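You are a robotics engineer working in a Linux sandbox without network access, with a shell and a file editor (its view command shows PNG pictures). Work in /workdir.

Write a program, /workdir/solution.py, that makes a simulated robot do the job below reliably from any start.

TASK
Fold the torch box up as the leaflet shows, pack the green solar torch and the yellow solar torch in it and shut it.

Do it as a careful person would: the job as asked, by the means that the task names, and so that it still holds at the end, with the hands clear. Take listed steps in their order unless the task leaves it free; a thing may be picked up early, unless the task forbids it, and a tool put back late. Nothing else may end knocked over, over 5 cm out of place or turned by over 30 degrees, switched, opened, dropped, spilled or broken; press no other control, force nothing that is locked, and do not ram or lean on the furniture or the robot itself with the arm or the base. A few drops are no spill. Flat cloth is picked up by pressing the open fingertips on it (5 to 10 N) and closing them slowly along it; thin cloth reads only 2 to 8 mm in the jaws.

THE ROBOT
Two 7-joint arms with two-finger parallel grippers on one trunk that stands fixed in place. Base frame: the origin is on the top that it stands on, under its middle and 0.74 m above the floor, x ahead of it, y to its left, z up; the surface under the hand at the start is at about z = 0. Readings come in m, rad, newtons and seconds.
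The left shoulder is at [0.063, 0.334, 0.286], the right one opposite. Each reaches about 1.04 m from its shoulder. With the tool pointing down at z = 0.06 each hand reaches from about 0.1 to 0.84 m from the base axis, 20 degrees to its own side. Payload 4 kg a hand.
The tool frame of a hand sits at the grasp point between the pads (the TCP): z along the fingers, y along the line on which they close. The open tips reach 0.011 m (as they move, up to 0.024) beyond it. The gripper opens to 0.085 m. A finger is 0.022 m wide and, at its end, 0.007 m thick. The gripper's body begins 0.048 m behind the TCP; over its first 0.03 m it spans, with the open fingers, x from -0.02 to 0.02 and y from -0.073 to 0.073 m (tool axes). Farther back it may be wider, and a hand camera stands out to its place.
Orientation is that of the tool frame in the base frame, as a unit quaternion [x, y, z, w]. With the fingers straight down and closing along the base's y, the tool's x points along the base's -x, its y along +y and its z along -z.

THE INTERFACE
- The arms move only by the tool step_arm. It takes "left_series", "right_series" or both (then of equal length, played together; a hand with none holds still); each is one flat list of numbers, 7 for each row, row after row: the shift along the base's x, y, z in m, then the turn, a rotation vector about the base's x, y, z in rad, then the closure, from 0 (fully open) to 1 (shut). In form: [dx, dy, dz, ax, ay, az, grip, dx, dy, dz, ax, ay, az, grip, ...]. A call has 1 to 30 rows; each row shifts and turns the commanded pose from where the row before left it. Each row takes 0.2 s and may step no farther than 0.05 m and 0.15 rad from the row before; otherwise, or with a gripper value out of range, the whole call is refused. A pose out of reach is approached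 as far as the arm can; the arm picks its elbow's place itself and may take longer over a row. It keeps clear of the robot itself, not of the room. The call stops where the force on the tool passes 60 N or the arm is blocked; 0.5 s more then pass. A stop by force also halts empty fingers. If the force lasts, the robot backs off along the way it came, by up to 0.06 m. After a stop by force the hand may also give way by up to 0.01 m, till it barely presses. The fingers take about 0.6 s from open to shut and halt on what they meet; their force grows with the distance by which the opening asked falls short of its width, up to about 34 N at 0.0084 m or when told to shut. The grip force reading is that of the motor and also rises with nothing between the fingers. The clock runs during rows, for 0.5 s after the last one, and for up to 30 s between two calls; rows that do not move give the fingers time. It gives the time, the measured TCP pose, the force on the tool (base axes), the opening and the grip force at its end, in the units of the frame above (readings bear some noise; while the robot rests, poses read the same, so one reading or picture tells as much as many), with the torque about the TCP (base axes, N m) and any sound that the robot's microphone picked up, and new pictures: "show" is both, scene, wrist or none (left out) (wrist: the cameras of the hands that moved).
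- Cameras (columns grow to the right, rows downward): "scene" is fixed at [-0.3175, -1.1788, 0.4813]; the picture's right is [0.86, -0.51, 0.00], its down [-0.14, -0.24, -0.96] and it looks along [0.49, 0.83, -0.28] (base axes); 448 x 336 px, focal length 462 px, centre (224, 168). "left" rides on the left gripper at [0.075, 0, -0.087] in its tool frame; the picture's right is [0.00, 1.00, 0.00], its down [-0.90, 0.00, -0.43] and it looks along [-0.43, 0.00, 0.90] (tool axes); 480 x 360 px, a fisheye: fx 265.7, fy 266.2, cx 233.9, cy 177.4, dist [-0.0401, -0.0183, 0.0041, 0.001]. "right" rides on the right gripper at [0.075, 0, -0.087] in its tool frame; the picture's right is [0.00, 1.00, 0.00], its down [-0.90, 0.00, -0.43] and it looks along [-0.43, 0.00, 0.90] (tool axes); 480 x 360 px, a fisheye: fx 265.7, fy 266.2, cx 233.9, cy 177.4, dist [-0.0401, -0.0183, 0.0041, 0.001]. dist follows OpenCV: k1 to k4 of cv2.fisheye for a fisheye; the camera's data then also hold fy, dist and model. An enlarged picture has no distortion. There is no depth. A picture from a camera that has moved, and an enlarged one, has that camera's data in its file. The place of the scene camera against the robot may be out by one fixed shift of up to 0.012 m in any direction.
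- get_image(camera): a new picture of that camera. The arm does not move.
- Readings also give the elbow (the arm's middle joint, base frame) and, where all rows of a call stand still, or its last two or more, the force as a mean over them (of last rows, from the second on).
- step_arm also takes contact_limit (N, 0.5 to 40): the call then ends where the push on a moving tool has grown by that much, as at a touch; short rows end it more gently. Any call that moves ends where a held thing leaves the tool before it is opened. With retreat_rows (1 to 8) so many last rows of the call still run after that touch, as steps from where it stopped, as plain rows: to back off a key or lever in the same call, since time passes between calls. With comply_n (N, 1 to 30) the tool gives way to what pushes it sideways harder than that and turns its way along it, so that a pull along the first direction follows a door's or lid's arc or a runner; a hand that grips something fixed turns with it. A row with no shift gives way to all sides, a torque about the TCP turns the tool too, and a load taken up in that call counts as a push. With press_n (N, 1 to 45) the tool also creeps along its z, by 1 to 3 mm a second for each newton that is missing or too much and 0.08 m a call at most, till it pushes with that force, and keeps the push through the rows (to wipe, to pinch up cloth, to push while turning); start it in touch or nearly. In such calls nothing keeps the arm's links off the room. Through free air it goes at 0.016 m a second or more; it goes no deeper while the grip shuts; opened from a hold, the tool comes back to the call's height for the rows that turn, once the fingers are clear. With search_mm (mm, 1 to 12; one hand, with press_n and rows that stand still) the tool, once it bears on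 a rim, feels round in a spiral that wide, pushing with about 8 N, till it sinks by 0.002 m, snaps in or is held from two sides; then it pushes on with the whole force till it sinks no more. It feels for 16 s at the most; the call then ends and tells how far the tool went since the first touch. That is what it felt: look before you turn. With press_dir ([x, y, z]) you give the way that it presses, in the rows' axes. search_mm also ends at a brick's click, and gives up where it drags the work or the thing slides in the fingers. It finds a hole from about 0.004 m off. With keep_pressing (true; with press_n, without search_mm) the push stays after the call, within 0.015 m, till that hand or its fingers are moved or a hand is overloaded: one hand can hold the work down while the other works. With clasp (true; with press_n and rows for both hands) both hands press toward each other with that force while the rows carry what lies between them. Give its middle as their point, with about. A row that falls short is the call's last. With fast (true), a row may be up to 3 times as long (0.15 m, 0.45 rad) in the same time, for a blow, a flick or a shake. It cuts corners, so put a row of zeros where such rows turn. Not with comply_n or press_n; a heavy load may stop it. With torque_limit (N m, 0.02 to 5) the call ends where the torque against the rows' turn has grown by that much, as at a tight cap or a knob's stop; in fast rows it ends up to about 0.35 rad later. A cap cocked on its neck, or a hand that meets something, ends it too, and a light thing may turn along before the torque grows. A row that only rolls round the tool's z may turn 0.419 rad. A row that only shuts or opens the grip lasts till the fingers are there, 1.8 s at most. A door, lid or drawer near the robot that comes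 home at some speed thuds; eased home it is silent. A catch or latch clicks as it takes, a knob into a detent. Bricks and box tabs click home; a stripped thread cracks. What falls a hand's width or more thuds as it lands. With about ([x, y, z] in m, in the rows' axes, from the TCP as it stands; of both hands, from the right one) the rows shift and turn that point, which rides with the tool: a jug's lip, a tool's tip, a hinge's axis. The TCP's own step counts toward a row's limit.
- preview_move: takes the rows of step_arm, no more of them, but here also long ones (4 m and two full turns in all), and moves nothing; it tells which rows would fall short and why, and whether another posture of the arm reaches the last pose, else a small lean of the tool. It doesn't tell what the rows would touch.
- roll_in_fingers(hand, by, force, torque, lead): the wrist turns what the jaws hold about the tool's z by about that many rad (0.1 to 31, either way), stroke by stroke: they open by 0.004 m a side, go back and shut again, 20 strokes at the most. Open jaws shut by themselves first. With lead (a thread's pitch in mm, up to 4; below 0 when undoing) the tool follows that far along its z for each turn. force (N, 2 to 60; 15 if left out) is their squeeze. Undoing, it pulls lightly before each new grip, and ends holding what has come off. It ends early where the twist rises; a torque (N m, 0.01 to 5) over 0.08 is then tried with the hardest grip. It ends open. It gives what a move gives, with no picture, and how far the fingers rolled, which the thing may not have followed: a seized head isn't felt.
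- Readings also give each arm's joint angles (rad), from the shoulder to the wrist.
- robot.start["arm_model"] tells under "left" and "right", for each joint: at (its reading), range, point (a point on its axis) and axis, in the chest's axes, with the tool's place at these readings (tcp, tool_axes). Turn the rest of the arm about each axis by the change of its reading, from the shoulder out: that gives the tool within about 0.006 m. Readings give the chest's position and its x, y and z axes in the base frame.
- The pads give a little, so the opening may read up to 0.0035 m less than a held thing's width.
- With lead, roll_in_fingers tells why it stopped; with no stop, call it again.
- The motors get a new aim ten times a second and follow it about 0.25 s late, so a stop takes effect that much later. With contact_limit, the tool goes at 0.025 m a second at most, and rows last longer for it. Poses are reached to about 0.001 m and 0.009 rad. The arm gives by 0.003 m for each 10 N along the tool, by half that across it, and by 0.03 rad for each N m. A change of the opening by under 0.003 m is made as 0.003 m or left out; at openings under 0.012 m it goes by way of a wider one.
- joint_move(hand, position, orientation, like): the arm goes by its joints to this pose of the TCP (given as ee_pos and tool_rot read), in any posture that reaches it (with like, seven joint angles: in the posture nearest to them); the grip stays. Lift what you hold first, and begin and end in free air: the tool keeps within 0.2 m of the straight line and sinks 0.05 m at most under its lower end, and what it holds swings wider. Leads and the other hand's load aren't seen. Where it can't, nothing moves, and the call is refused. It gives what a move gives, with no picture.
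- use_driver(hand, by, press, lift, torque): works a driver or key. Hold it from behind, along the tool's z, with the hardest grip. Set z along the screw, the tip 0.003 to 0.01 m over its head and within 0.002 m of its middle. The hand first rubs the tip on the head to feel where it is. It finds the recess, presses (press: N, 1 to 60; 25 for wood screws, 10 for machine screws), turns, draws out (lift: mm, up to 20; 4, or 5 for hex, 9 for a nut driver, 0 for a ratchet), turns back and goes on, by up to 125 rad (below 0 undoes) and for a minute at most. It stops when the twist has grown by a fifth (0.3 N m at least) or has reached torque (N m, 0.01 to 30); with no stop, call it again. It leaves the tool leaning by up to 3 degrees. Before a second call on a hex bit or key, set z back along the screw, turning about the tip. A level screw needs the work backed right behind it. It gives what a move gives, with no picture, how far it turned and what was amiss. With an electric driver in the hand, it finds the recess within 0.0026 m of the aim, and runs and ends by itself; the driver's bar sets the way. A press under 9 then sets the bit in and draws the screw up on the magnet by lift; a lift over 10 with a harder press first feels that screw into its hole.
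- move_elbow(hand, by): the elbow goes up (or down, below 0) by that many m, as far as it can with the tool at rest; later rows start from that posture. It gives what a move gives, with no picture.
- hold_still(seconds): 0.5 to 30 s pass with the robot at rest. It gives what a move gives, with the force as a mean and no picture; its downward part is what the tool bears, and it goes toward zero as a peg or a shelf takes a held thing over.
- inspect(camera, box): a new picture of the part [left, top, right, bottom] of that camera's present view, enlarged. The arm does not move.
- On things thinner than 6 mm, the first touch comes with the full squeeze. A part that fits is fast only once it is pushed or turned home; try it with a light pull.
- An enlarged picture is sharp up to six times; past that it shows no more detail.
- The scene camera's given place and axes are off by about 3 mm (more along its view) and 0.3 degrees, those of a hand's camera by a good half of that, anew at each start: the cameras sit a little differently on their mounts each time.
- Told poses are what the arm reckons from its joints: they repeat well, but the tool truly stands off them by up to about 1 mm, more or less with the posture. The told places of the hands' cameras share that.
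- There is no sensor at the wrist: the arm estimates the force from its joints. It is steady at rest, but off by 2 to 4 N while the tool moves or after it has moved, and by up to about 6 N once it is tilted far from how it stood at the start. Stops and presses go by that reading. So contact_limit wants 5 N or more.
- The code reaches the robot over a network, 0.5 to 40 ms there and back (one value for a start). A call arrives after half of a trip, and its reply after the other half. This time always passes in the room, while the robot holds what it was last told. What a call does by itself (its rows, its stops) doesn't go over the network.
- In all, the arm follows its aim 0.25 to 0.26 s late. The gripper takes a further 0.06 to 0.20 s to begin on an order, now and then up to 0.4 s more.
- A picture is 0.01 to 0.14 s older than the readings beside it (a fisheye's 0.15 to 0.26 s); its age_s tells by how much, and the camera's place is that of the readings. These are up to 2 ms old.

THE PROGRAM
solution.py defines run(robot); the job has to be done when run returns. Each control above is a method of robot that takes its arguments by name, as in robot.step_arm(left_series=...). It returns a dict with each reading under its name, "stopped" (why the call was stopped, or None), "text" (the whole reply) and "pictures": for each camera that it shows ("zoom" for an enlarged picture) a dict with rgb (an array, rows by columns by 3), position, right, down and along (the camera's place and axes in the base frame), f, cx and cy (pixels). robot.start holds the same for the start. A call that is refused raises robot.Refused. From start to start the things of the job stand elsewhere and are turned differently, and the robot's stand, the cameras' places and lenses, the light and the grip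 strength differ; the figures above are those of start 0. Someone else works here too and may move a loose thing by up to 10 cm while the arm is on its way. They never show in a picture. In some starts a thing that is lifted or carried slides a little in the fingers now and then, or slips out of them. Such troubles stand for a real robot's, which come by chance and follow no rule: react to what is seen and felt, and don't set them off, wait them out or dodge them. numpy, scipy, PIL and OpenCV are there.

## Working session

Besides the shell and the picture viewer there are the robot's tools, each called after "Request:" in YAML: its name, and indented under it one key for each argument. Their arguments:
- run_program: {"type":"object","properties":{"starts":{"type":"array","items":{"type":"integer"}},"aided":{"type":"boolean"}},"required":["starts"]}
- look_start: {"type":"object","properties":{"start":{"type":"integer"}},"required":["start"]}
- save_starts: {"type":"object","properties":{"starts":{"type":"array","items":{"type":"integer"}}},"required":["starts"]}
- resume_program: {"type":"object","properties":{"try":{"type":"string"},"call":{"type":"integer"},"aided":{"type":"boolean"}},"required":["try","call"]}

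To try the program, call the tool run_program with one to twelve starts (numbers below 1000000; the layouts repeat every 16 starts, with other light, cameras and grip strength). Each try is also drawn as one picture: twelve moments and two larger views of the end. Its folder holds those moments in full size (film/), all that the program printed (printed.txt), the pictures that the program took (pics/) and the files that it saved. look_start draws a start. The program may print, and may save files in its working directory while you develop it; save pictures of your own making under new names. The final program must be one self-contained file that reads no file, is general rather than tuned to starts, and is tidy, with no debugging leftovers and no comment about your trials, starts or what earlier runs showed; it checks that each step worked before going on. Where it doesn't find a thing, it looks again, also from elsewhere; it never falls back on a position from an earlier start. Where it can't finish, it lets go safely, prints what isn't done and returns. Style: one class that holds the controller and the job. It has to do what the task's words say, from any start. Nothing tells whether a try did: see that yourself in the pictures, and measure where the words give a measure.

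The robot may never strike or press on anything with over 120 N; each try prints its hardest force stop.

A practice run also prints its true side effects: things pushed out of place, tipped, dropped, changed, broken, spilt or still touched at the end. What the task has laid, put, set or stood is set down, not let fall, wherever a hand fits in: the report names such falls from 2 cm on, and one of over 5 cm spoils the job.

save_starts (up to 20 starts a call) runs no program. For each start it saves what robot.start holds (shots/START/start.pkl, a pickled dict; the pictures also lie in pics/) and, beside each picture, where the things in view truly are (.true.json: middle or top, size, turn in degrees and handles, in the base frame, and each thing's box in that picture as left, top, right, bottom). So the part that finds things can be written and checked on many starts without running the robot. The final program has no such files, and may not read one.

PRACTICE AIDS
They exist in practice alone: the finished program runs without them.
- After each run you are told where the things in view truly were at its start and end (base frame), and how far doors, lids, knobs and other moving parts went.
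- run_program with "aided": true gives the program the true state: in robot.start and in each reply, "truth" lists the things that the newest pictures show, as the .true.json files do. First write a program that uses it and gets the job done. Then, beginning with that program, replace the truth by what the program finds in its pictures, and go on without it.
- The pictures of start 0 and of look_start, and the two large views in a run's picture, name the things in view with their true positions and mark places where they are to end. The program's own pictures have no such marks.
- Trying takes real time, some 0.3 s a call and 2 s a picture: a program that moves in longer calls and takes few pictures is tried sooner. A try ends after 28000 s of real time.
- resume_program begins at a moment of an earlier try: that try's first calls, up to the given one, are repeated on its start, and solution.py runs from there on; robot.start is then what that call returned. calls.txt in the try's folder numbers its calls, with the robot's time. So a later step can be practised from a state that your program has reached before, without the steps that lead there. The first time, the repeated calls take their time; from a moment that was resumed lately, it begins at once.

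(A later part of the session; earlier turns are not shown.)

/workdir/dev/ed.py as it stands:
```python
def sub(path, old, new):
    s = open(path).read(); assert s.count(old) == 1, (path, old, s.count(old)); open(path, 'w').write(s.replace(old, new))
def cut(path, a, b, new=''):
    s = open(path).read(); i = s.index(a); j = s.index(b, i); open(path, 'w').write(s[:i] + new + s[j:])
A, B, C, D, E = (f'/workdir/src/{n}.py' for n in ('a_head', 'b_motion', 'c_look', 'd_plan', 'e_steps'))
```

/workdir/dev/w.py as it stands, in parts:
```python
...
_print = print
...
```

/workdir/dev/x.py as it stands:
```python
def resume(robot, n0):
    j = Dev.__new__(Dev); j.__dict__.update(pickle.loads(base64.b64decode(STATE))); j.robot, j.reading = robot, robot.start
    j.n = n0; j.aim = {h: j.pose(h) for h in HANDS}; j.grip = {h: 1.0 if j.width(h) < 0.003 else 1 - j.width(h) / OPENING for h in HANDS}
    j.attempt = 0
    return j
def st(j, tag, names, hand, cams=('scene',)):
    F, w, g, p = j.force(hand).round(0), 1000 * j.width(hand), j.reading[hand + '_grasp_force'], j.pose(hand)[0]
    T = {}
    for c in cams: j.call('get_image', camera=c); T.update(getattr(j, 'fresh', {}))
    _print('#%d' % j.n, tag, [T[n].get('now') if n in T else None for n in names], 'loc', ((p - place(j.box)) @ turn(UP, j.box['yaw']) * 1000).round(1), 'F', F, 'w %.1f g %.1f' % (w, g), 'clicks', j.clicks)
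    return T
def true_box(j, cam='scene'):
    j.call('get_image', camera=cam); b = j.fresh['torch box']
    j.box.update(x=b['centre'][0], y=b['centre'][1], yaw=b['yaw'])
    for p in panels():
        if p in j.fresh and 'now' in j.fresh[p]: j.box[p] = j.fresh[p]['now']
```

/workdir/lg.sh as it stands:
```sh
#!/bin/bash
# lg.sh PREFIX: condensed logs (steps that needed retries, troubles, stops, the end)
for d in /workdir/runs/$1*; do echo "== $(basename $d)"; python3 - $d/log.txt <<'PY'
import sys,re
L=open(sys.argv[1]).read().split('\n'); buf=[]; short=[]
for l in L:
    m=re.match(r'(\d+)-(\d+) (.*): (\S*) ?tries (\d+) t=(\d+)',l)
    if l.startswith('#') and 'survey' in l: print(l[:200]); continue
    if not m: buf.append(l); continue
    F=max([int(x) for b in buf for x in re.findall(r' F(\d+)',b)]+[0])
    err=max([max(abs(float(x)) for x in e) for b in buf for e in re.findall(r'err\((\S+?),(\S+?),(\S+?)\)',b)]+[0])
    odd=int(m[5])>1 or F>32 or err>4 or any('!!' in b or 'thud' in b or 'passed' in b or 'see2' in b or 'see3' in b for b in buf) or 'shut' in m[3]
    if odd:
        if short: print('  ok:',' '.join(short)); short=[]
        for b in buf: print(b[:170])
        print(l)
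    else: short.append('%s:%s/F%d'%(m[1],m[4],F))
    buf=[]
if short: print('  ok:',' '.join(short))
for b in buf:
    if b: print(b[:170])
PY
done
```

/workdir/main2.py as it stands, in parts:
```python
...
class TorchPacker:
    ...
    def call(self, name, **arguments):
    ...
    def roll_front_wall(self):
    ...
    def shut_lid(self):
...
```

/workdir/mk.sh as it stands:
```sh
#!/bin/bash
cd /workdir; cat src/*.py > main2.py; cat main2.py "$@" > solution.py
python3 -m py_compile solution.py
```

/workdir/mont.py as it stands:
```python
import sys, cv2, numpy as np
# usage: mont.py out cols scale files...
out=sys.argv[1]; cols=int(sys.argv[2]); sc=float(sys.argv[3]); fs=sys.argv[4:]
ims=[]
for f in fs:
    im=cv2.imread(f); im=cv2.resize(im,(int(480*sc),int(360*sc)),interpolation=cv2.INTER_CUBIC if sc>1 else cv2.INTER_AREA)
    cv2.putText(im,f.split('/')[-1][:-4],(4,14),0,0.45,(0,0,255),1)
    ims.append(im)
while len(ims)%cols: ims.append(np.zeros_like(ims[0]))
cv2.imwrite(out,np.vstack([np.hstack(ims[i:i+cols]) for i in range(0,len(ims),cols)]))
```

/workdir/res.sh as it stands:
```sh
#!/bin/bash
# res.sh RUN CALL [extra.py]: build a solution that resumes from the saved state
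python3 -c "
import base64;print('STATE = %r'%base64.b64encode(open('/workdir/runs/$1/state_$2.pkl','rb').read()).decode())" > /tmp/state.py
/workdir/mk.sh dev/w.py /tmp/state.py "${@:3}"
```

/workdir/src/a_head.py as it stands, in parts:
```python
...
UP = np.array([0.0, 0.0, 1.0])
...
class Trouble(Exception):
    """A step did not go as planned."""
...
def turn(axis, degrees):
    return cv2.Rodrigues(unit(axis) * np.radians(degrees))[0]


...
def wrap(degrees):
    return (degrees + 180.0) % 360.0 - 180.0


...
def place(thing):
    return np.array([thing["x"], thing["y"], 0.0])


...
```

```bash
cd /workdir; ./lg.sh 050
```

```text
== 050_start17
#37 survey (0.193,-0.122,-165.3) err(-0.2,-0.7,0.7) tilt 0 table [ 0.013 -0.2    0.   ] torches [array([   0.119,   -0.634, -147.   ]), array([  0.213,   0.135, 157.5  ])] leaflet [-0.033 -0.478 -0.13
  ok: 37:r30/F17 85:l30/F21 132:r30/F3 151:l30/F3 172:l30/F3 187:r16/F3
  #222 see1 (0.270,-0.059,-179.9) err(0.4,0.2,0.1) tilt 0 ag 0.988 F3
  #261 see1 (0.270,-0.059,-179.9) err(0.3,0.3,0.1) tilt 0 fw=3/3 lfe=87/88 ag 0.988 F17
   [289] heard: click, click
  #297 see1 (0.270,-0.058,-179.7) err(0.1,1.0,0.3) tilt 0 fw=89/90 wt=90/87 iw=90/92 rfe=87/90 lfe=87/90 ag 0.991 F21
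206-297 roll the front wall into its slots: l25 tries 2 t=718
  ok: 297:r30/F12 320:r30/F14 346:l30/F18 390:r20/F22 422:/F4 445:/F4
  #483 see1 (0.245,0.116,-179.8) err(-0.6,0.5,0.2) tilt 0 bw=87/88 lid=88/92 flap=88/88 rbe=87/90 lbe=87/90 ag 0.955 F5
467-483 shut the lid: r30 tries 1 t=1179
!! The box is folded, packed and shut.
== 050_start18
#37 survey (0.216,-0.157,-179.4) err(0.3,-0.3,-0.4) tilt 0 table [ 0.012 -0.152  0.   ] torches [array([  0.158,  -0.536, 165.   ]), array([  0.181,   0.193, 163.5  ])] leaflet [-0.08  -0.368 -0.094  
  ok: 37:r30/F16 88:l30/F18 154:r30/F3 173:l30/F4 196:l30/F3
  #229 see1 (0.271,-0.061,-179.8) err(4.1,-1.1,-0.8) tilt 0 rfe=-35/-34 ag 0.991 F3
  #248 see1 (0.267,-0.069,176.4) err(-1.3,-1.3,0.4) tilt 0 rfe=87/83 ag 0.986 F2
213-248 fold the right front ear in: r18 tries 1 t=618
  ok: 248:l25/F18 283:r30/F12 311:r29/F11 335:l30/F16 377:r20/F21 407:/F3 427:/F4
  #464 see2 (0.246,-0.029,-179.1) err(1.1,-134.0,1.9) tilt 0 bw=71/39 lid=55/34 flap=61/64 lw=83/90 ag 0.946 F3
  #470 grasp right w=41.9 [0.228 0.057 0.029] local err [-4.1 -1.3 -2. ]
!! While trying to shut the lid: the box does not look as it should.
!! While trying to shut the lid: the box does not look as it should.
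!! While trying to shut the lid: the box does not look as it should.
!! While trying to shut the lid: the box does not look as it should.
!! While trying to shut the lid: the box does not look as it should.
447-532 shut the lid: r29 tries 6 t=1351
!! Not done: the robot could not shut the lid, and the steps after that are left.
== 050_start19
#39 survey (0.166,-0.127,4.3) err(-1.4,1.2,-0.7) tilt 0 table [ 0.293 -0.05   0.   ] torches [array([ 0.232,  0.312, 10.5  ]), array([ 0.243, -0.356, 15.   ])] leaflet [ 0.427  0.062  0.369 -0.353]
  ok: 39:r30/F17 87:r30/F18 149:l30/F2 168:r18/F2 205:r30/F2 220:l20/F3
  #290 see1 (0.262,0.069,3.8) err(-0.6,-0.3,-0.2) tilt 0 ag 0.982 F16
  #329 see1 (0.262,0.068,3.8) err(-1.9,0.4,-0.2) tilt 0 ag 0.981 F16
   [350] stop: stopped in row 30 (right hand): the held thing left the tool; the commanded pose is now the measured one
!! While trying to roll the front wall into its slots: the right hand was stopped in row 30 (right hand): the held thing left the tool; the commanded pose is now the meas
   [367] stop: stopped in row 10 (right hand): the held thing left the tool; the commanded pose is now the measured one
!! While trying to roll the front wall into its slots: the right hand was stopped in row 10 (right hand): the held thing left the tool; the commanded pose is now the meas
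!! While trying to roll the front wall into its slots: the box does not look as it should.
!! While trying to roll the front wall into its slots: the box does not look as it should.
254-405 roll the front wall into its slots: r24 tries 6 t=1005
!! Not done: the robot could not roll the front wall into its slots, and the steps after that are left.
== 050_start20
#39 survey (0.115,0.153,173.1) err(0.7,-1.2,0.1) tilt 0 table [0.012 0.148 0.   ] torches [array([   0.237,   -0.259, -174.   ]), array([  0.208,   0.522, 153.   ])] leaflet [-0.098  0.023 -0.128  0.4
  ok: 39:l26/F15 69:l30/F19 137:r30/F4 157:l30/F3 178:l30/F3 194:r13/F4
  #229 see1 (0.271,-0.059,-179.4) err(1.1,-1.4,0.6) tilt 0 ag 0.992 F4
  #267 see1 (0.272,-0.059,-179.3) err(1.7,-0.6,0.7) tilt 0 lfe=87/88 ag 0.989 F14
   [295] heard: click, click
  #303 see1 (0.272,-0.057,-179.3) err(1.9,0.8,-0.3) tilt 0 fw=90/90 wt=90/86 iw=90/93 rfe=87/90 lfe=87/90 ag 0.993 F20
213-303 roll the front wall into its slots: l23 tries 2 t=741
  ok: 303:r26/F12 326:r30/F9 353:l30/F19 397:r19/F22 429:/F3 448:/F3
  #484 see1 (0.246,0.116,-180.0) err(1.6,-0.4,-0.0) tilt 0 bw=87/88 lid=92/92 flap=88/88 rbe=87/90 lbe=87/90 ag 0.958 F5
467-484 shut the lid: r30 tries 1 t=1180
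!! The box is folded, packed and shut.
```

```bash
cd /workdir; tail -22 runs/050_start18/log.txt | head -14 | cut -c1-200; ls runs/050_start18/pics/*.png | tail -22 | xargs -n1 basename | tr '\n' ' '; python3 mont.py a.png 4 0.7 $(ls runs/050_start18/pics/*_[lr]*.png | tail -22 | head -8); sed -n 445,466p runs/050_start18/calls.txt | tr '\n' ';'
```

```text
  #335 see1 (0.271,-0.070,176.0) err(3.1,-1.0,-0.0) tilt 0 lw=92/None ag 0.989 F11
311-335 crease the left wing: r29 tries 1 t=823
  #347 see1 (0.247,0.116,-179.6) err(0.8,1.2,-0.6) tilt 0 lw=91/93 ag 0.980 F4
  #377 see1 (0.250,0.114,-179.6) err(3.7,-1.2,-0.6) tilt 0 flap=53/None rw=93/94 ag 0.987 F16
335-377 crease the right wing: l30 tries 1 t=922
  #407 see1 (0.249,0.114,-179.4) err(3.4,-1.1,-0.4) tilt 0 wt=90/80 iw=90/100 bw=33/33 lid=4/4 flap=53/54 rbe=87/87 lw=89/90 lbe=87/89 ag 0.992 F21
377-407 raise the back wall: r20 tries 1 t=997
  #415 grasp right w=42.2 [ 0.146 -0.642  0.029] local err [-1.5 -0.2  0. ]
  #427 see1 (0.245,0.113,-178.8) err(-1.0,-2.2,0.2) tilt 0 lid=6/4 ag 0.972 F3
407-427 pack the first torch:  tries 1 t=1048
  #435 grasp right w=41.9 [-0.002 -0.614  0.029] local err [-3.5 -0.   0. ]
  #447 see1 (0.245,0.113,-179.0) err(-0.8,-2.2,0.0) tilt 0 ag 0.955 F4
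427-447 pack the second torch:  tries 1 t=1102
  #464 see2 (0.246,-0.029,-179.1) err(1.1,-134.0,1.9) tilt 0 bw=71/39 lid=55/34 flap=61/64 lw=83/90 ag 0.946 F3
479_right.png 485_right.png 500_right.png 504_right.png 514_right.png 518_right.png 522_right.png 536_right.png 540_right.png 543_right.png 547_right.png 550_right.png 554_right.png 558_right.png 561_right.png 566_right.png 570_right.png 573_right.png 577_right.png 581_right.png 584_right.png 588_right.png 445 1100.6 s move_elbow;446 1101.5 s step_arm;447 1101.5 s get_image;448 1106.6 s step_arm;449 1109.3 s step_arm;450 1110.2 s step_arm;451 1110.2 s get_image;452 1114.3 s step_arm;453 1120.8 s step_arm;454 1127.3 s step_arm;455 1133.8 s step_arm;456 1141.3 s hold_still;457 1143.0 s step_arm;458 1148.5 s hold_still;459 1151.0 s step_arm;460 1151.9 s step_arm;461 1151.9 s get_image;462 1157.3 s step_arm;463 1158.2 s step_arm;464 1158.2 s get_image;465 1169.4 s step_arm;466 1175.2 s step_arm;
```

View /workdir/a.png

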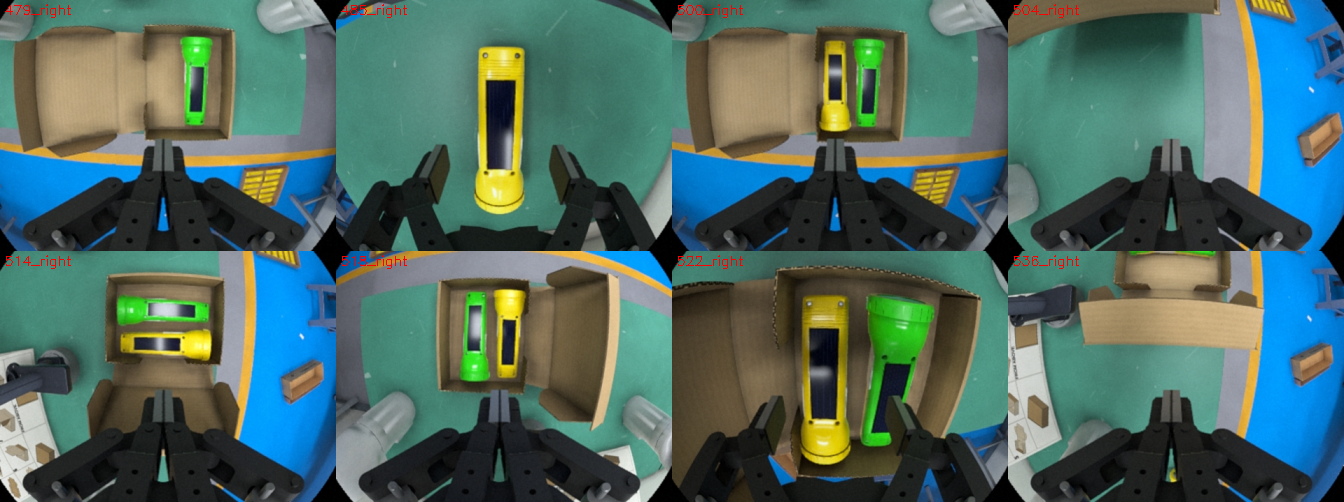

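```bash
cd /workdir; grep -B3 "roll the front" runs/050_start18/log.txt | cut -c1-200; cat >> dev/x.py <<'EOF'
def trace(j, names, every=2, cams=('scene',), limit=0.02, least=4):
    move = j.move
    def traced(hand, keys, step=0.04, **k):
        if len(keys) < least or step > limit: return move(hand, keys, step=step, **k)
        for i in range(0, len(keys), every):
            r = move(hand, keys[i:i + every], step=step, **k); T = st(j, 'k%d' % (i + every - 1), names, hand, cams)
            b = T.get('torch box')
            if b:
                d = ((np.array(b['centre']) - place(j.box)) @ turn(UP, j.box['yaw']) * 1000).round()
                if np.linalg.norm(d[:2]) > 2.5 or b.get('tilt'): _print('       box', d, round(wrap(b['yaw'] - j.box['yaw'])), b.get('tilt'))
            if r: return r
        return False
    j.move = traced
EOF
cat > /tmp/e.py <<'EOF'
def run(robot):
    j = resume(robot, 447); trace(j, ('back wall', 'lid', 'flap', 'left wing', 'right wing'), cams=('scene', 'left'))
    j.see_box = lambda: None
    j.shut_lid()
EOF
./res.sh 050_start18 447 dev/x.py /tmp/e.py
```

```text
213-248 fold the right front ear in: r18 tries 1 t=618
   [274] heard: click, click
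  #283 see1 (0.268,-0.070,176.5) err(0.3,-1.1,-0.5) tilt 0 fw=89/90 wt=90/86 iw=90/93 rfe=87/90 lfe=87/90 ag 0.985 F18
248-283 roll the front wall into its slots: l25 tries 1 t=700
```

Request:
resume_program:
  try: "050_start18"
  call: 447
  aided: true

```text
start 18: the program ran to its end; ended at 1158 s after 68 calls; force stops 0; side effects: none; picture: runs/051_start18/film.png
truly, at the start (base frame, m): torch box middle [0.216, -0.157, 0.001], turned -179.0 degrees; green solar torch middle [0.159, -0.535, 0.024], turned 75.0 degrees; torch box inside top [0.216, -0.158, 0.002], turned -179.0 degrees; yellow solar torch middle [0.179, 0.191, 0.024], turned 73.0 degrees; torch box left front ear middle [0.351, -0.046, 0.001], turned to -0.0 degrees (shut 90.0, open 0.0); solar lid middle [0.117, -0.9, 0.005], turned 90.0 degrees; torch box left side middle [0.352, -0.155, 0.001], turned to -0.0 degrees (shut 90.0, open 0.0); torch box front wall middle [0.214, -0.042, 0.001], turned to -0.0 degrees (shut 90.0, open 0.0); torch box wall top middle [0.214, -0.007, 0.001], turned to -0.0 degrees (shut 90.0, open 0.0); torch box inner wall middle [0.213, 0.028, 0.001], turned to -0.0 degrees (shut 90.0, open 0.0); mirror cone middle [-0.013, -0.9, 0.009], turned 90.0 degrees; torch box left back ear middle [0.354, -0.264, 0.001], turned to 0.0 degrees (shut 90.0, open 0.0); torch box lid flap middle [0.221, -0.491, 0.001], turned to -0.0 degrees (shut 90.0, open 0.0); lantern globe middle [-0.013, -1.02, 0.03], turned 90.0 degrees; torch box back wall middle [0.217, -0.272, 0.001], turned to -0.0 degrees (shut 90.0, open 0.0); torch box right front ear middle [0.078, -0.05, 0.001], turned to -0.0 degrees (shut 90.0, open 0.0)
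truly, at the end (base frame, m): torch box wall top middle [0.246, 0.191, 0.067], turned to 79.8 degrees (shut 90.0, open 0.0); torch box left lid wing middle [0.347, 0.11, 0.041], turned to 90.0 degrees (shut 90.0, open 0.0); torch box lid middle [0.247, 0.106, 0.066], turned to 92.2 degrees (shut 90.0, open 0.0); torch box left side middle [0.35, 0.112, 0.034], turned to 89.7 degrees (shut 90.0, open 0.0); torch box lid flap middle [0.246, 0.185, 0.037], turned to 87.8 degrees (shut 90.0, open 0.0); torch box inner wall middle [0.246, 0.189, 0.035], turned to 99.5 degrees (shut 90.0, open 0.0); torch box front wall middle [0.246, 0.194, 0.034], turned to 89.7 degrees (shut 90.0, open 0.0); torch box right side middle [0.143, 0.111, 0.034], turned to 89.3 degrees (shut 90.0, open 0.0)
truly, parts that move: torch box left front ear turns from 90 (shut) to 0 (open) degrees: -0 at the start, -60.4 to 147.6 on the way, 89.6 at the end; torch box left side turns from 90 (shut) to 0 (open) degrees: -0 at the start, -0 to 158.3 on the way, 89.7 at the end; torch box front wall turns from 90 (shut) to 0 (open) degrees: -0 at the start, -0 to 90.4 on the way, 89.7 at the end; torch box wall top turns from 90 (shut) to 0 (open) degrees: -0 at the start, -1.2 to 97.6 on the way, 79.8 at the end; torch box inner wall turns from 90 (shut) to 0 (open) degrees: -0 at the start, -0.8 to 108.4 on the way, 99.5 at the end; torch box left back ear turns from 90 (shut) to 0 (open) degrees: 0 at the start, -60.3 to 150 on the way, 90 at the end; torch box lid flap turns from 90 (shut) to 0 (open) degrees: -0 at the start, -0 to 101.4 on the way, 87.8 at the end; torch box back wall turns from 90 (shut) to 0 (open) degrees: -0 at the start, -0.6 to 90.4 on the way, 88.2 at the end
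#455 k1 [33.1, 4.1, 54.0, 90.0, 93.4] loc [-69.8 315.6  35.2] F [ 0.  2. -2.] w 0.0 g 30.3 clicks 2
#458 k3 [33.1, 4.1, 54.0, 90.0, 93.4] loc [-69.8 298.2  85.3] F [ 0.  2. -2.] w 0.0 g 30.8 clicks 2
#461 k5 [33.1, 4.1, 54.0, 90.0, 93.4] loc [-69.8 272.2 126.2] F [-0.  1. -2.] w 0.0 g 30.8 clicks 2
#464 k7 [46.4, 4.7, 54.0, 90.0, 93.4] loc [-70.1 234.7 165.9] F [-0.  1. -2.] w 0.0 g 31.8 clicks 2
#467 k9 [58.9, 6.3, 54.0, 90.0, 93.4] loc [-70.  192.1 194.3] F [ 0.  0. -2.] w 0.0 g 30.1 clicks 2
#470 k11 [69.9, 7.7, 54.0, 90.0, 93.4] loc [-69.6 145.7 174.7] F [ 1.  2. -2.] w 0.0 g 31.7 clicks 2
#473 k13 [84.5, 8.1, 54.0, 90.0, 93.4] loc [-69.5 104.3 152.4] F [ 0.  1. -2.] w 0.0 g 31.8 clicks 2
#476 k15 [90.4, 30.1, 53.9, 90.0, 93.4] loc [-69.5  58.5 149.4] F [ 1. -1. -0.] w 0.0 g 31.9 clicks 2
#479 k17 [90.4, 50.2, 53.8, 90.0, 93.3] loc [-69.4  22.  148. ] F [-0. -0.  0.] w 0.0 g 31.7 clicks 2
       box [-1. -3.  1.] 0 0
#482 k19 [None, 60.9, 53.8, 90.0, None] loc [-69.5 -23.  153.9] F [ 1.  0. -2.] w 0.0 g 31.9 clicks 2
       box [-1. -3.  1.] 0 0
#485 k21 [None, 61.3, 53.8, 90.0, None] loc [-69.8 -68.5 166.3] F [ 0. -1. -1.] w 0.0 g 31.7 clicks 2
       box [-1. -3.  1.] 0 0
#488 k23 [None, 64.0, 53.8, 90.0, None] loc [-70.5 -86.2 153.7] F [ 1. -0. -1.] w 0.0 g 32.2 clicks 2
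       box [-1. -3.  1.] 0 0
#491 k25 [86.8, 69.5, 59.3, 90.0, None] loc [-70.2 -90.4 142.6] F [-0.  0.  1.] w 0.0 g 32.4 clicks 2
       box [-1. -3.  1.] 0 0
#494 k27 [86.6, 69.4, 86.4, 90.0, None] loc [-71.2 -82.1 133.7] F [1. 3. 1.] w 0.0 g 31.7 clicks 2
#497 k29 [87.1, 75.1, 101.4, 90.0, None] loc [-70.5 -82.8 113.7] F [1. 2. 1.] w 0.0 g 31.6 clicks 2
#500 k31 [87.5, 79.5, 95.8, 90.0, None] loc [-70.3 -95.2 103. ] F [ 2. -0. -0.] w 0.0 g 30.8 clicks 2
#503 k33 [87.5, 79.5, 95.8, 90.0, None] loc [-70.6 -52.2 165.5] F [ 1.  1. -1.] w 0.0 g 30.5 clicks 2
#506 k35 [87.5, 79.5, 95.8, 90.0, None] loc [-70.5 -37.6 132.2] F [ 1.  0. -1.] w 0.0 g 30.7 clicks 2
#509 k37 [88.0, 87.0, 92.1, 90.0, None] loc [-70.5 -42.9 104.5] F [1. 0. 2.] w 0.0 g 31.7 clicks 2
#512 k39 [None, 92.2, 87.8, 90.0, None] loc [-70.7 -43.4  91. ] F [ 0. -0.  1.] w 0.0 g 31.5 clicks 2
```

```bash
cd /workdir; cat > /tmp/e.py <<'EOF'
def run(robot):
    j = resume(robot, 447); call = j.call; N = ('back wall', 'lid', 'flap', 'left wing', 'right wing')
    def traced(name, **a):
        r = call(name, **a)
        if name == 'step_arm' and j.n > 451:
            T = st(j, 'c', N, 'right', ('scene', 'left')); b = T.get('torch box')
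            if b: _print('       box', ((np.array(b['centre']) - place(j.box)) @ turn(UP, j.box['yaw']) * 1000).round(), round(wrap(b['yaw'] - j.box['yaw'])), b.get('tilt'))
        return r
    j.call = traced
    j.see_box = lambda: None
    j.shut_lid()
EOF
./res.sh 050_start18 447 dev/x.py /tmp/e.py
```

```text
(no output)
```

Request:
resume_program:
  try: "050_start18"
  call: 447
  aided: true

```text
start 18: the program ran to its end; ended at 1148 s after 21 calls; force stops 0; side effects: none; picture: runs/052_start18/film.png
truly, at the start (base frame, m): torch box middle [0.216, -0.157, 0.001], turned -179.0 degrees; green solar torch middle [0.159, -0.535, 0.024], turned 75.0 degrees; torch box inside top [0.216, -0.158, 0.002], turned -179.0 degrees; yellow solar torch middle [0.179, 0.191, 0.024], turned 73.0 degrees; torch box left front ear middle [0.351, -0.046, 0.001], turned to -0.0 degrees (shut 90.0, open 0.0); solar lid middle [0.117, -0.9, 0.005], turned 90.0 degrees; torch box left side middle [0.352, -0.155, 0.001], turned to -0.0 degrees (shut 90.0, open 0.0); torch box front wall middle [0.214, -0.042, 0.001], turned to -0.0 degrees (shut 90.0, open 0.0); torch box wall top middle [0.214, -0.007, 0.001], turned to -0.0 degrees (shut 90.0, open 0.0); torch box inner wall middle [0.213, 0.028, 0.001], turned to -0.0 degrees (shut 90.0, open 0.0); mirror cone middle [-0.013, -0.9, 0.009], turned 90.0 degrees; torch box left back ear middle [0.354, -0.264, 0.001], turned to 0.0 degrees (shut 90.0, open 0.0); torch box lid flap middle [0.221, -0.491, 0.001], turned to -0.0 degrees (shut 90.0, open 0.0); lantern globe middle [-0.013, -1.02, 0.03], turned 90.0 degrees; torch box back wall middle [0.217, -0.272, 0.001], turned to -0.0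 degrees (shut 90.0, open 0.0); torch box right front ear middle [0.078, -0.05, 0.001], turned to -0.0 degrees (shut 90.0, open 0.0)
truly, at the end (base frame, m): torch box middle [0.245, 0.105, 0.001], turned 179.0 degrees; green solar torch middle [0.244, 0.123, 0.026], turned 89.0 degrees; torch box inside top [0.245, 0.104, 0.002], turned 179.0 degrees; yellow solar torch middle [0.245, 0.057, 0.026], turned -91.0 degrees; torch box wall top middle [0.247, 0.185, 0.067], turned to 79.8 degrees (shut 90.0, open 0.0); torch box left side middle [0.349, 0.103, 0.034], turned to 89.7 degrees (shut 90.0, open 0.0); torch box inner wall middle [0.247, 0.183, 0.035], turned to 99.5 degrees (shut 90.0, open 0.0); torch box front wall middle [0.247, 0.188, 0.034], turned to 89.7 degrees (shut 90.0, open 0.0); torch box left back ear middle [0.318, 0.024, 0.034], turned to 88.6 degrees (shut 90.0, open 0.0); torch box left lid wing middle [0.343, -0.03, 0.129], turned to 90.0 degrees (shut 90.0, open 0.0); torch box back wall middle [0.243, -0.002, 0.022], turned to 39.1 degrees (shut 90.0, open 0.0); torch box right side middle [0.141, 0.107, 0.034], turned to 88.8 degrees (shut 90.0, open 0.0); torch box right back ear middle [0.169, 0.025, 0.034], turned to 86.8 degrees (shut 90.0, open 0.0); torch box lid middle [0.242, -0.051, 0.118], turned to 33.5 degrees (shut 90.0, open 0.0); torch box lid flap middle [0.242, -0.054, 0.212], turned to 64.1 degrees (shut 90.0, open 0.0); torch box right lid wing middle [0.144, -0.026, 0.129], turned to 92.8 degrees (shut 90.0, open 0.0)
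truly, parts that move: torch box left front ear turns from 90 (shut) to 0 (open) degrees: -0 at the start, -0 to 89.6 on the way, 89.6 at the end; torch box left side turns from 90 (shut) to 0 (open) degrees: -0 at the start, -0 to 89.7 on the way, 89.7 at the end; torch box front wall turns from 90 (shut) to 0 (open) degrees: -0 at the start, -0 to 89.7 on the way, 89.7 at the end; torch box wall top turns from 90 (shut) to 0 (open) degrees: -0 at the start, -0 to 79.8 on the way, 79.8 at the end; torch box inner wall turns from 90 (shut) to 0 (open) degrees: -0 at the start, -0 to 99.5 on the way, 99.5 at the end; torch box left back ear turns from 90 (shut) to 0 (open) degrees: 0 at the start, 0 to 90 on the way, 88.6 at the end; torch box lid flap turns from 90 (shut) to 0 (open) degrees: -0 at the start, -0 to 64.1 on the way, 64.1 at the end; torch box back wall turns from 90 (shut) to 0 (open) degrees: -0 at the start, -0 to 90.4 on the way, 39.1 at the end
#454 c [33.1, 4.1, 54.0, 90.0, 93.4] loc [-70.  360.3  44.1] F [ 1.  1. -0.] w 0.0 g 30.5 clicks 2
       box [-1. -2.  1.] 0 0
#457 c [67.0, 7.6, 54.0, 90.0, 93.4] loc [-69.1 159.6 191.9] F [ 1.  1. -0.] w 0.0 g 31.6 clicks 2
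       box [-1. -2.  1.] 0 0
#460 c [None, 65.2, 54.3, 90.0, None] loc [-69.6 -95.  145.9] F [0. 0. 0.] w 0.0 g 31.8 clicks 2
       box [-1. -2.  1.] 0 0
#463 c [39.1, 33.5, 64.1, 90.0, None] loc [-70.4 -42.6  90.3] F [ 1.  1. -1.] w 0.0 g 30.9 clicks 2
       box [0. 8. 1.] -2 0
#467 c [39.1, 33.5, 64.1, 90.0, None] loc [-70.2 -42.3 120.8] F [ 0. -1. -1.] w 0.0 g 30.8 clicks 2
       box [0. 8. 1.] -2 0
```

```bash
cd /workdir
cat > /tmp/e.py <<'EOF'
def run(robot):
    j = resume(robot, 229); j.box.update(x=0.271, y=-0.059, yaw=-179.4); N = ('front wall', 'wall top', 'inner wall')
    pry = j.pry_up
    def traced(hand, *a):
        trace(j, N, 1, least=2); o = pry(hand, *a); _print('offset', o); st(j, 'after', N, hand); raise Trouble('stop')
    j.pry_up = traced
    try: j.roll_front_wall()
    except Trouble as e: _print(e)
EOF
./res.sh 050_start20 213 dev/x.py /tmp/e.py
```

```text
(no output)
```

Request:
resume_program:
  try: "050_start20"
  call: 229
  aided: true

```text
start 20: the program ran to its end; ended at 612 s after 37 calls; force stops 0; side effects: twin box is still touched; picture: runs/053_start20/film.png
truly, at the start (base frame, m): torch box middle [0.114, 0.154, 0.001], turned 173.0 degrees; green solar torch middle [0.236, -0.257, 0.024], turned 97.0 degrees; torch box inside top [0.114, 0.153, 0.002], turned 173.0 degrees; yellow solar torch middle [0.209, 0.522, 0.024], turned 64.0 degrees; torch box left back ear middle [0.236, 0.029, 0.001], turned to 0.0 degrees (shut 90.0, open 0.0); torch box left side middle [0.25, 0.137, 0.001], turned to 0.0 degrees (shut 90.0, open 0.0); torch box left lid wing middle [0.211, -0.091, 0.001], turned to 0.0 degrees (shut 90.0, open 0.0); torch box left front ear middle [0.263, 0.245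, 0.001], turned to -0.0 degrees (shut 90.0, open 0.0); torch box back wall middle [0.1, 0.039, 0.001], turned to -0.0 degrees (shut 90.0, open 0.0); torch box lid middle [0.087, -0.071, 0.001], turned to 0.0 degrees (shut 90.0, open 0.0)
truly, at the end (base frame, m): torch box middle [0.27, -0.058, 0.001], turned -180.0 degrees; green solar torch middle [0.221, 0.66, 0.024], turned -90.0 degrees; torch box inside top [0.27, -0.059, 0.002], turned -180.0 degrees; yellow solar torch middle [0.209, 0.522, 0.024], turned 64.0 degrees; torch box right back ear middle [0.196, -0.142, 0.034], turned to 81.9 degrees (shut 90.0, open 0.0); torch box inner wall middle [0.268, 0.127, 0.012], turned to -0.8 degrees (shut 90.0, open 0.0); torch box back wall middle [0.271, -0.173, 0.001], turned to 0.1 degrees (shut 90.0, open 0.0); torch box right side middle [0.166, -0.059, 0.034], turned to 89.7 degrees (shut 90.0, open 0.0); torch box wall top middle [0.269, 0.092, 0.009], turned to -1.2 degrees (shut 90.0, open 0.0); torch box left back ear middle [0.344, -0.139, 0.034], turned to 85.5 degrees (shut 90.0, open 0.0); torch box right front ear middle [0.195, 0.024, 0.034], turned to 85.4 degrees (shut 90.0, open 0.0); torch box front wall middle [0.269, 0.057, 0.005], turned to 6.5 degrees (shut 90.0, open 0.0); torch box left side middle [0.373, -0.057, 0.034], turned to 90.0 degrees (shut 90.0, open 0.0); torch box left front ear middle [0.343, 0.024, 0.034], turned to 86.1 degrees (shut 90.0, open 0.0); torch box lid middle [0.271, -0.285, 0.001], turned to -0.1 degrees (shut 90.0, open 0.0); torch box right lid wing middle [0.146, -0.29, 0.001], turned to 0.3 degrees (shut 90.0, open 0.0)
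truly, parts that move: torch box left back ear turns from 90 (shut) to 0 (open) degrees: 0 at the start, -54.8 to 148.5 on the way, 85.5 at the end; torch box left side turns from 90 (shut) to 0 (open) degrees: 0 at the start, 0 to 156.8 on the way, 90 at the end; torch box left lid wing turns from 90 (shut) to 0 (open) degrees: 0 at the start, 0 to 0 on the way, 0 at the end; torch box left front ear turns from 90 (shut) to 0 (open) degrees: -0 at the start, -54.8 to 149.4 on the way, 86.1 at the end; torch box back wall turns from 90 (shut) to 0 (open) degrees: -0 at the start, -0.6 to 0.6 on the way, 0.1 at the end; torch box lid turns from 90 (shut) to 0 (open) degrees: 0 at the start, -0.1 to 0.2 on the way, -0.1 at the end; torch box inner wall turns from 90 (shut) to 0 (open) degrees: -0 at the start, -0.8 to 13.2 on the way, -0.8 at the end; torch box wall top turns from 90 (shut) to 0 (open) degrees: -0 at the start, -1.2 to 13.9 on the way, -1.2 at the end
#244 k0 [0.1, -0.0, -0.0] loc [ -21.6 -229.4   23.9] F [ 2.  8. -0.] w 0.0 g 33.1 clicks 0
#246 k1 [2.1, 2.4, 2.2] loc [ -21.4 -229.    34.1] F [ 2.  5. -4.] w 0.0 g 33.0 clicks 0
#248 k2 [3.8, 5.5, 5.3] loc [ -21.1 -227.1   45.1] F [ 0.  5. -2.] w 0.0 g 32.8 clicks 0
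#250 k3 [5.3, 8.8, 8.5] loc [ -21.  -224.1   55.7] F [ 2.  3. -1.] w 0.0 g 32.7 clicks 0
#252 k4 [8.9, 10.4, 10.0] loc [ -20.7 -220.6   66.8] F [ 0.  4. -2.] w 0.0 g 32.9 clicks 0
#254 k5 [12.2, 11.8, 11.3] loc [ -20.5 -216.3   76.8] F [-1.  4. -4.] w 0.0 g 33.1 clicks 0
#256 k6 [15.8, 13.1, 12.5] loc [ -20.4 -210.7   86.7] F [-1.  4. -3.] w 0.0 g 33.1 clicks 0
#258 k7 [19.9, 13.9, 13.2] loc [ -20.6 -205.    96. ] F [-1.  4. -2.] w 0.0 g 32.6 clicks 0
#260 k8 [25.4, 13.1, 12.5] loc [ -20.7 -198.7  105.2] F [ 0.  3. -3.] w 0.0 g 32.7 clicks 0
#263 k0 [6.5, -1.2, -0.8] loc [ -20.6 -210.   114.4] F [ 1. -1. -4.] w 0.0 g 30.9 clicks 0
#265 k1 [6.5, -1.2, -0.8] loc [ -20.7 -237.2   58.4] F [ 0. -0.  0.] w 0.0 g 31.2 clicks 0
offset [-0.     0.001 -0.   ]
#266 after [6.5, -1.2, -0.8] loc [ -20.7 -237.2   58.4] F [ 0. -0.  0.] w 0.0 g 31.2 clicks 0
stop
```

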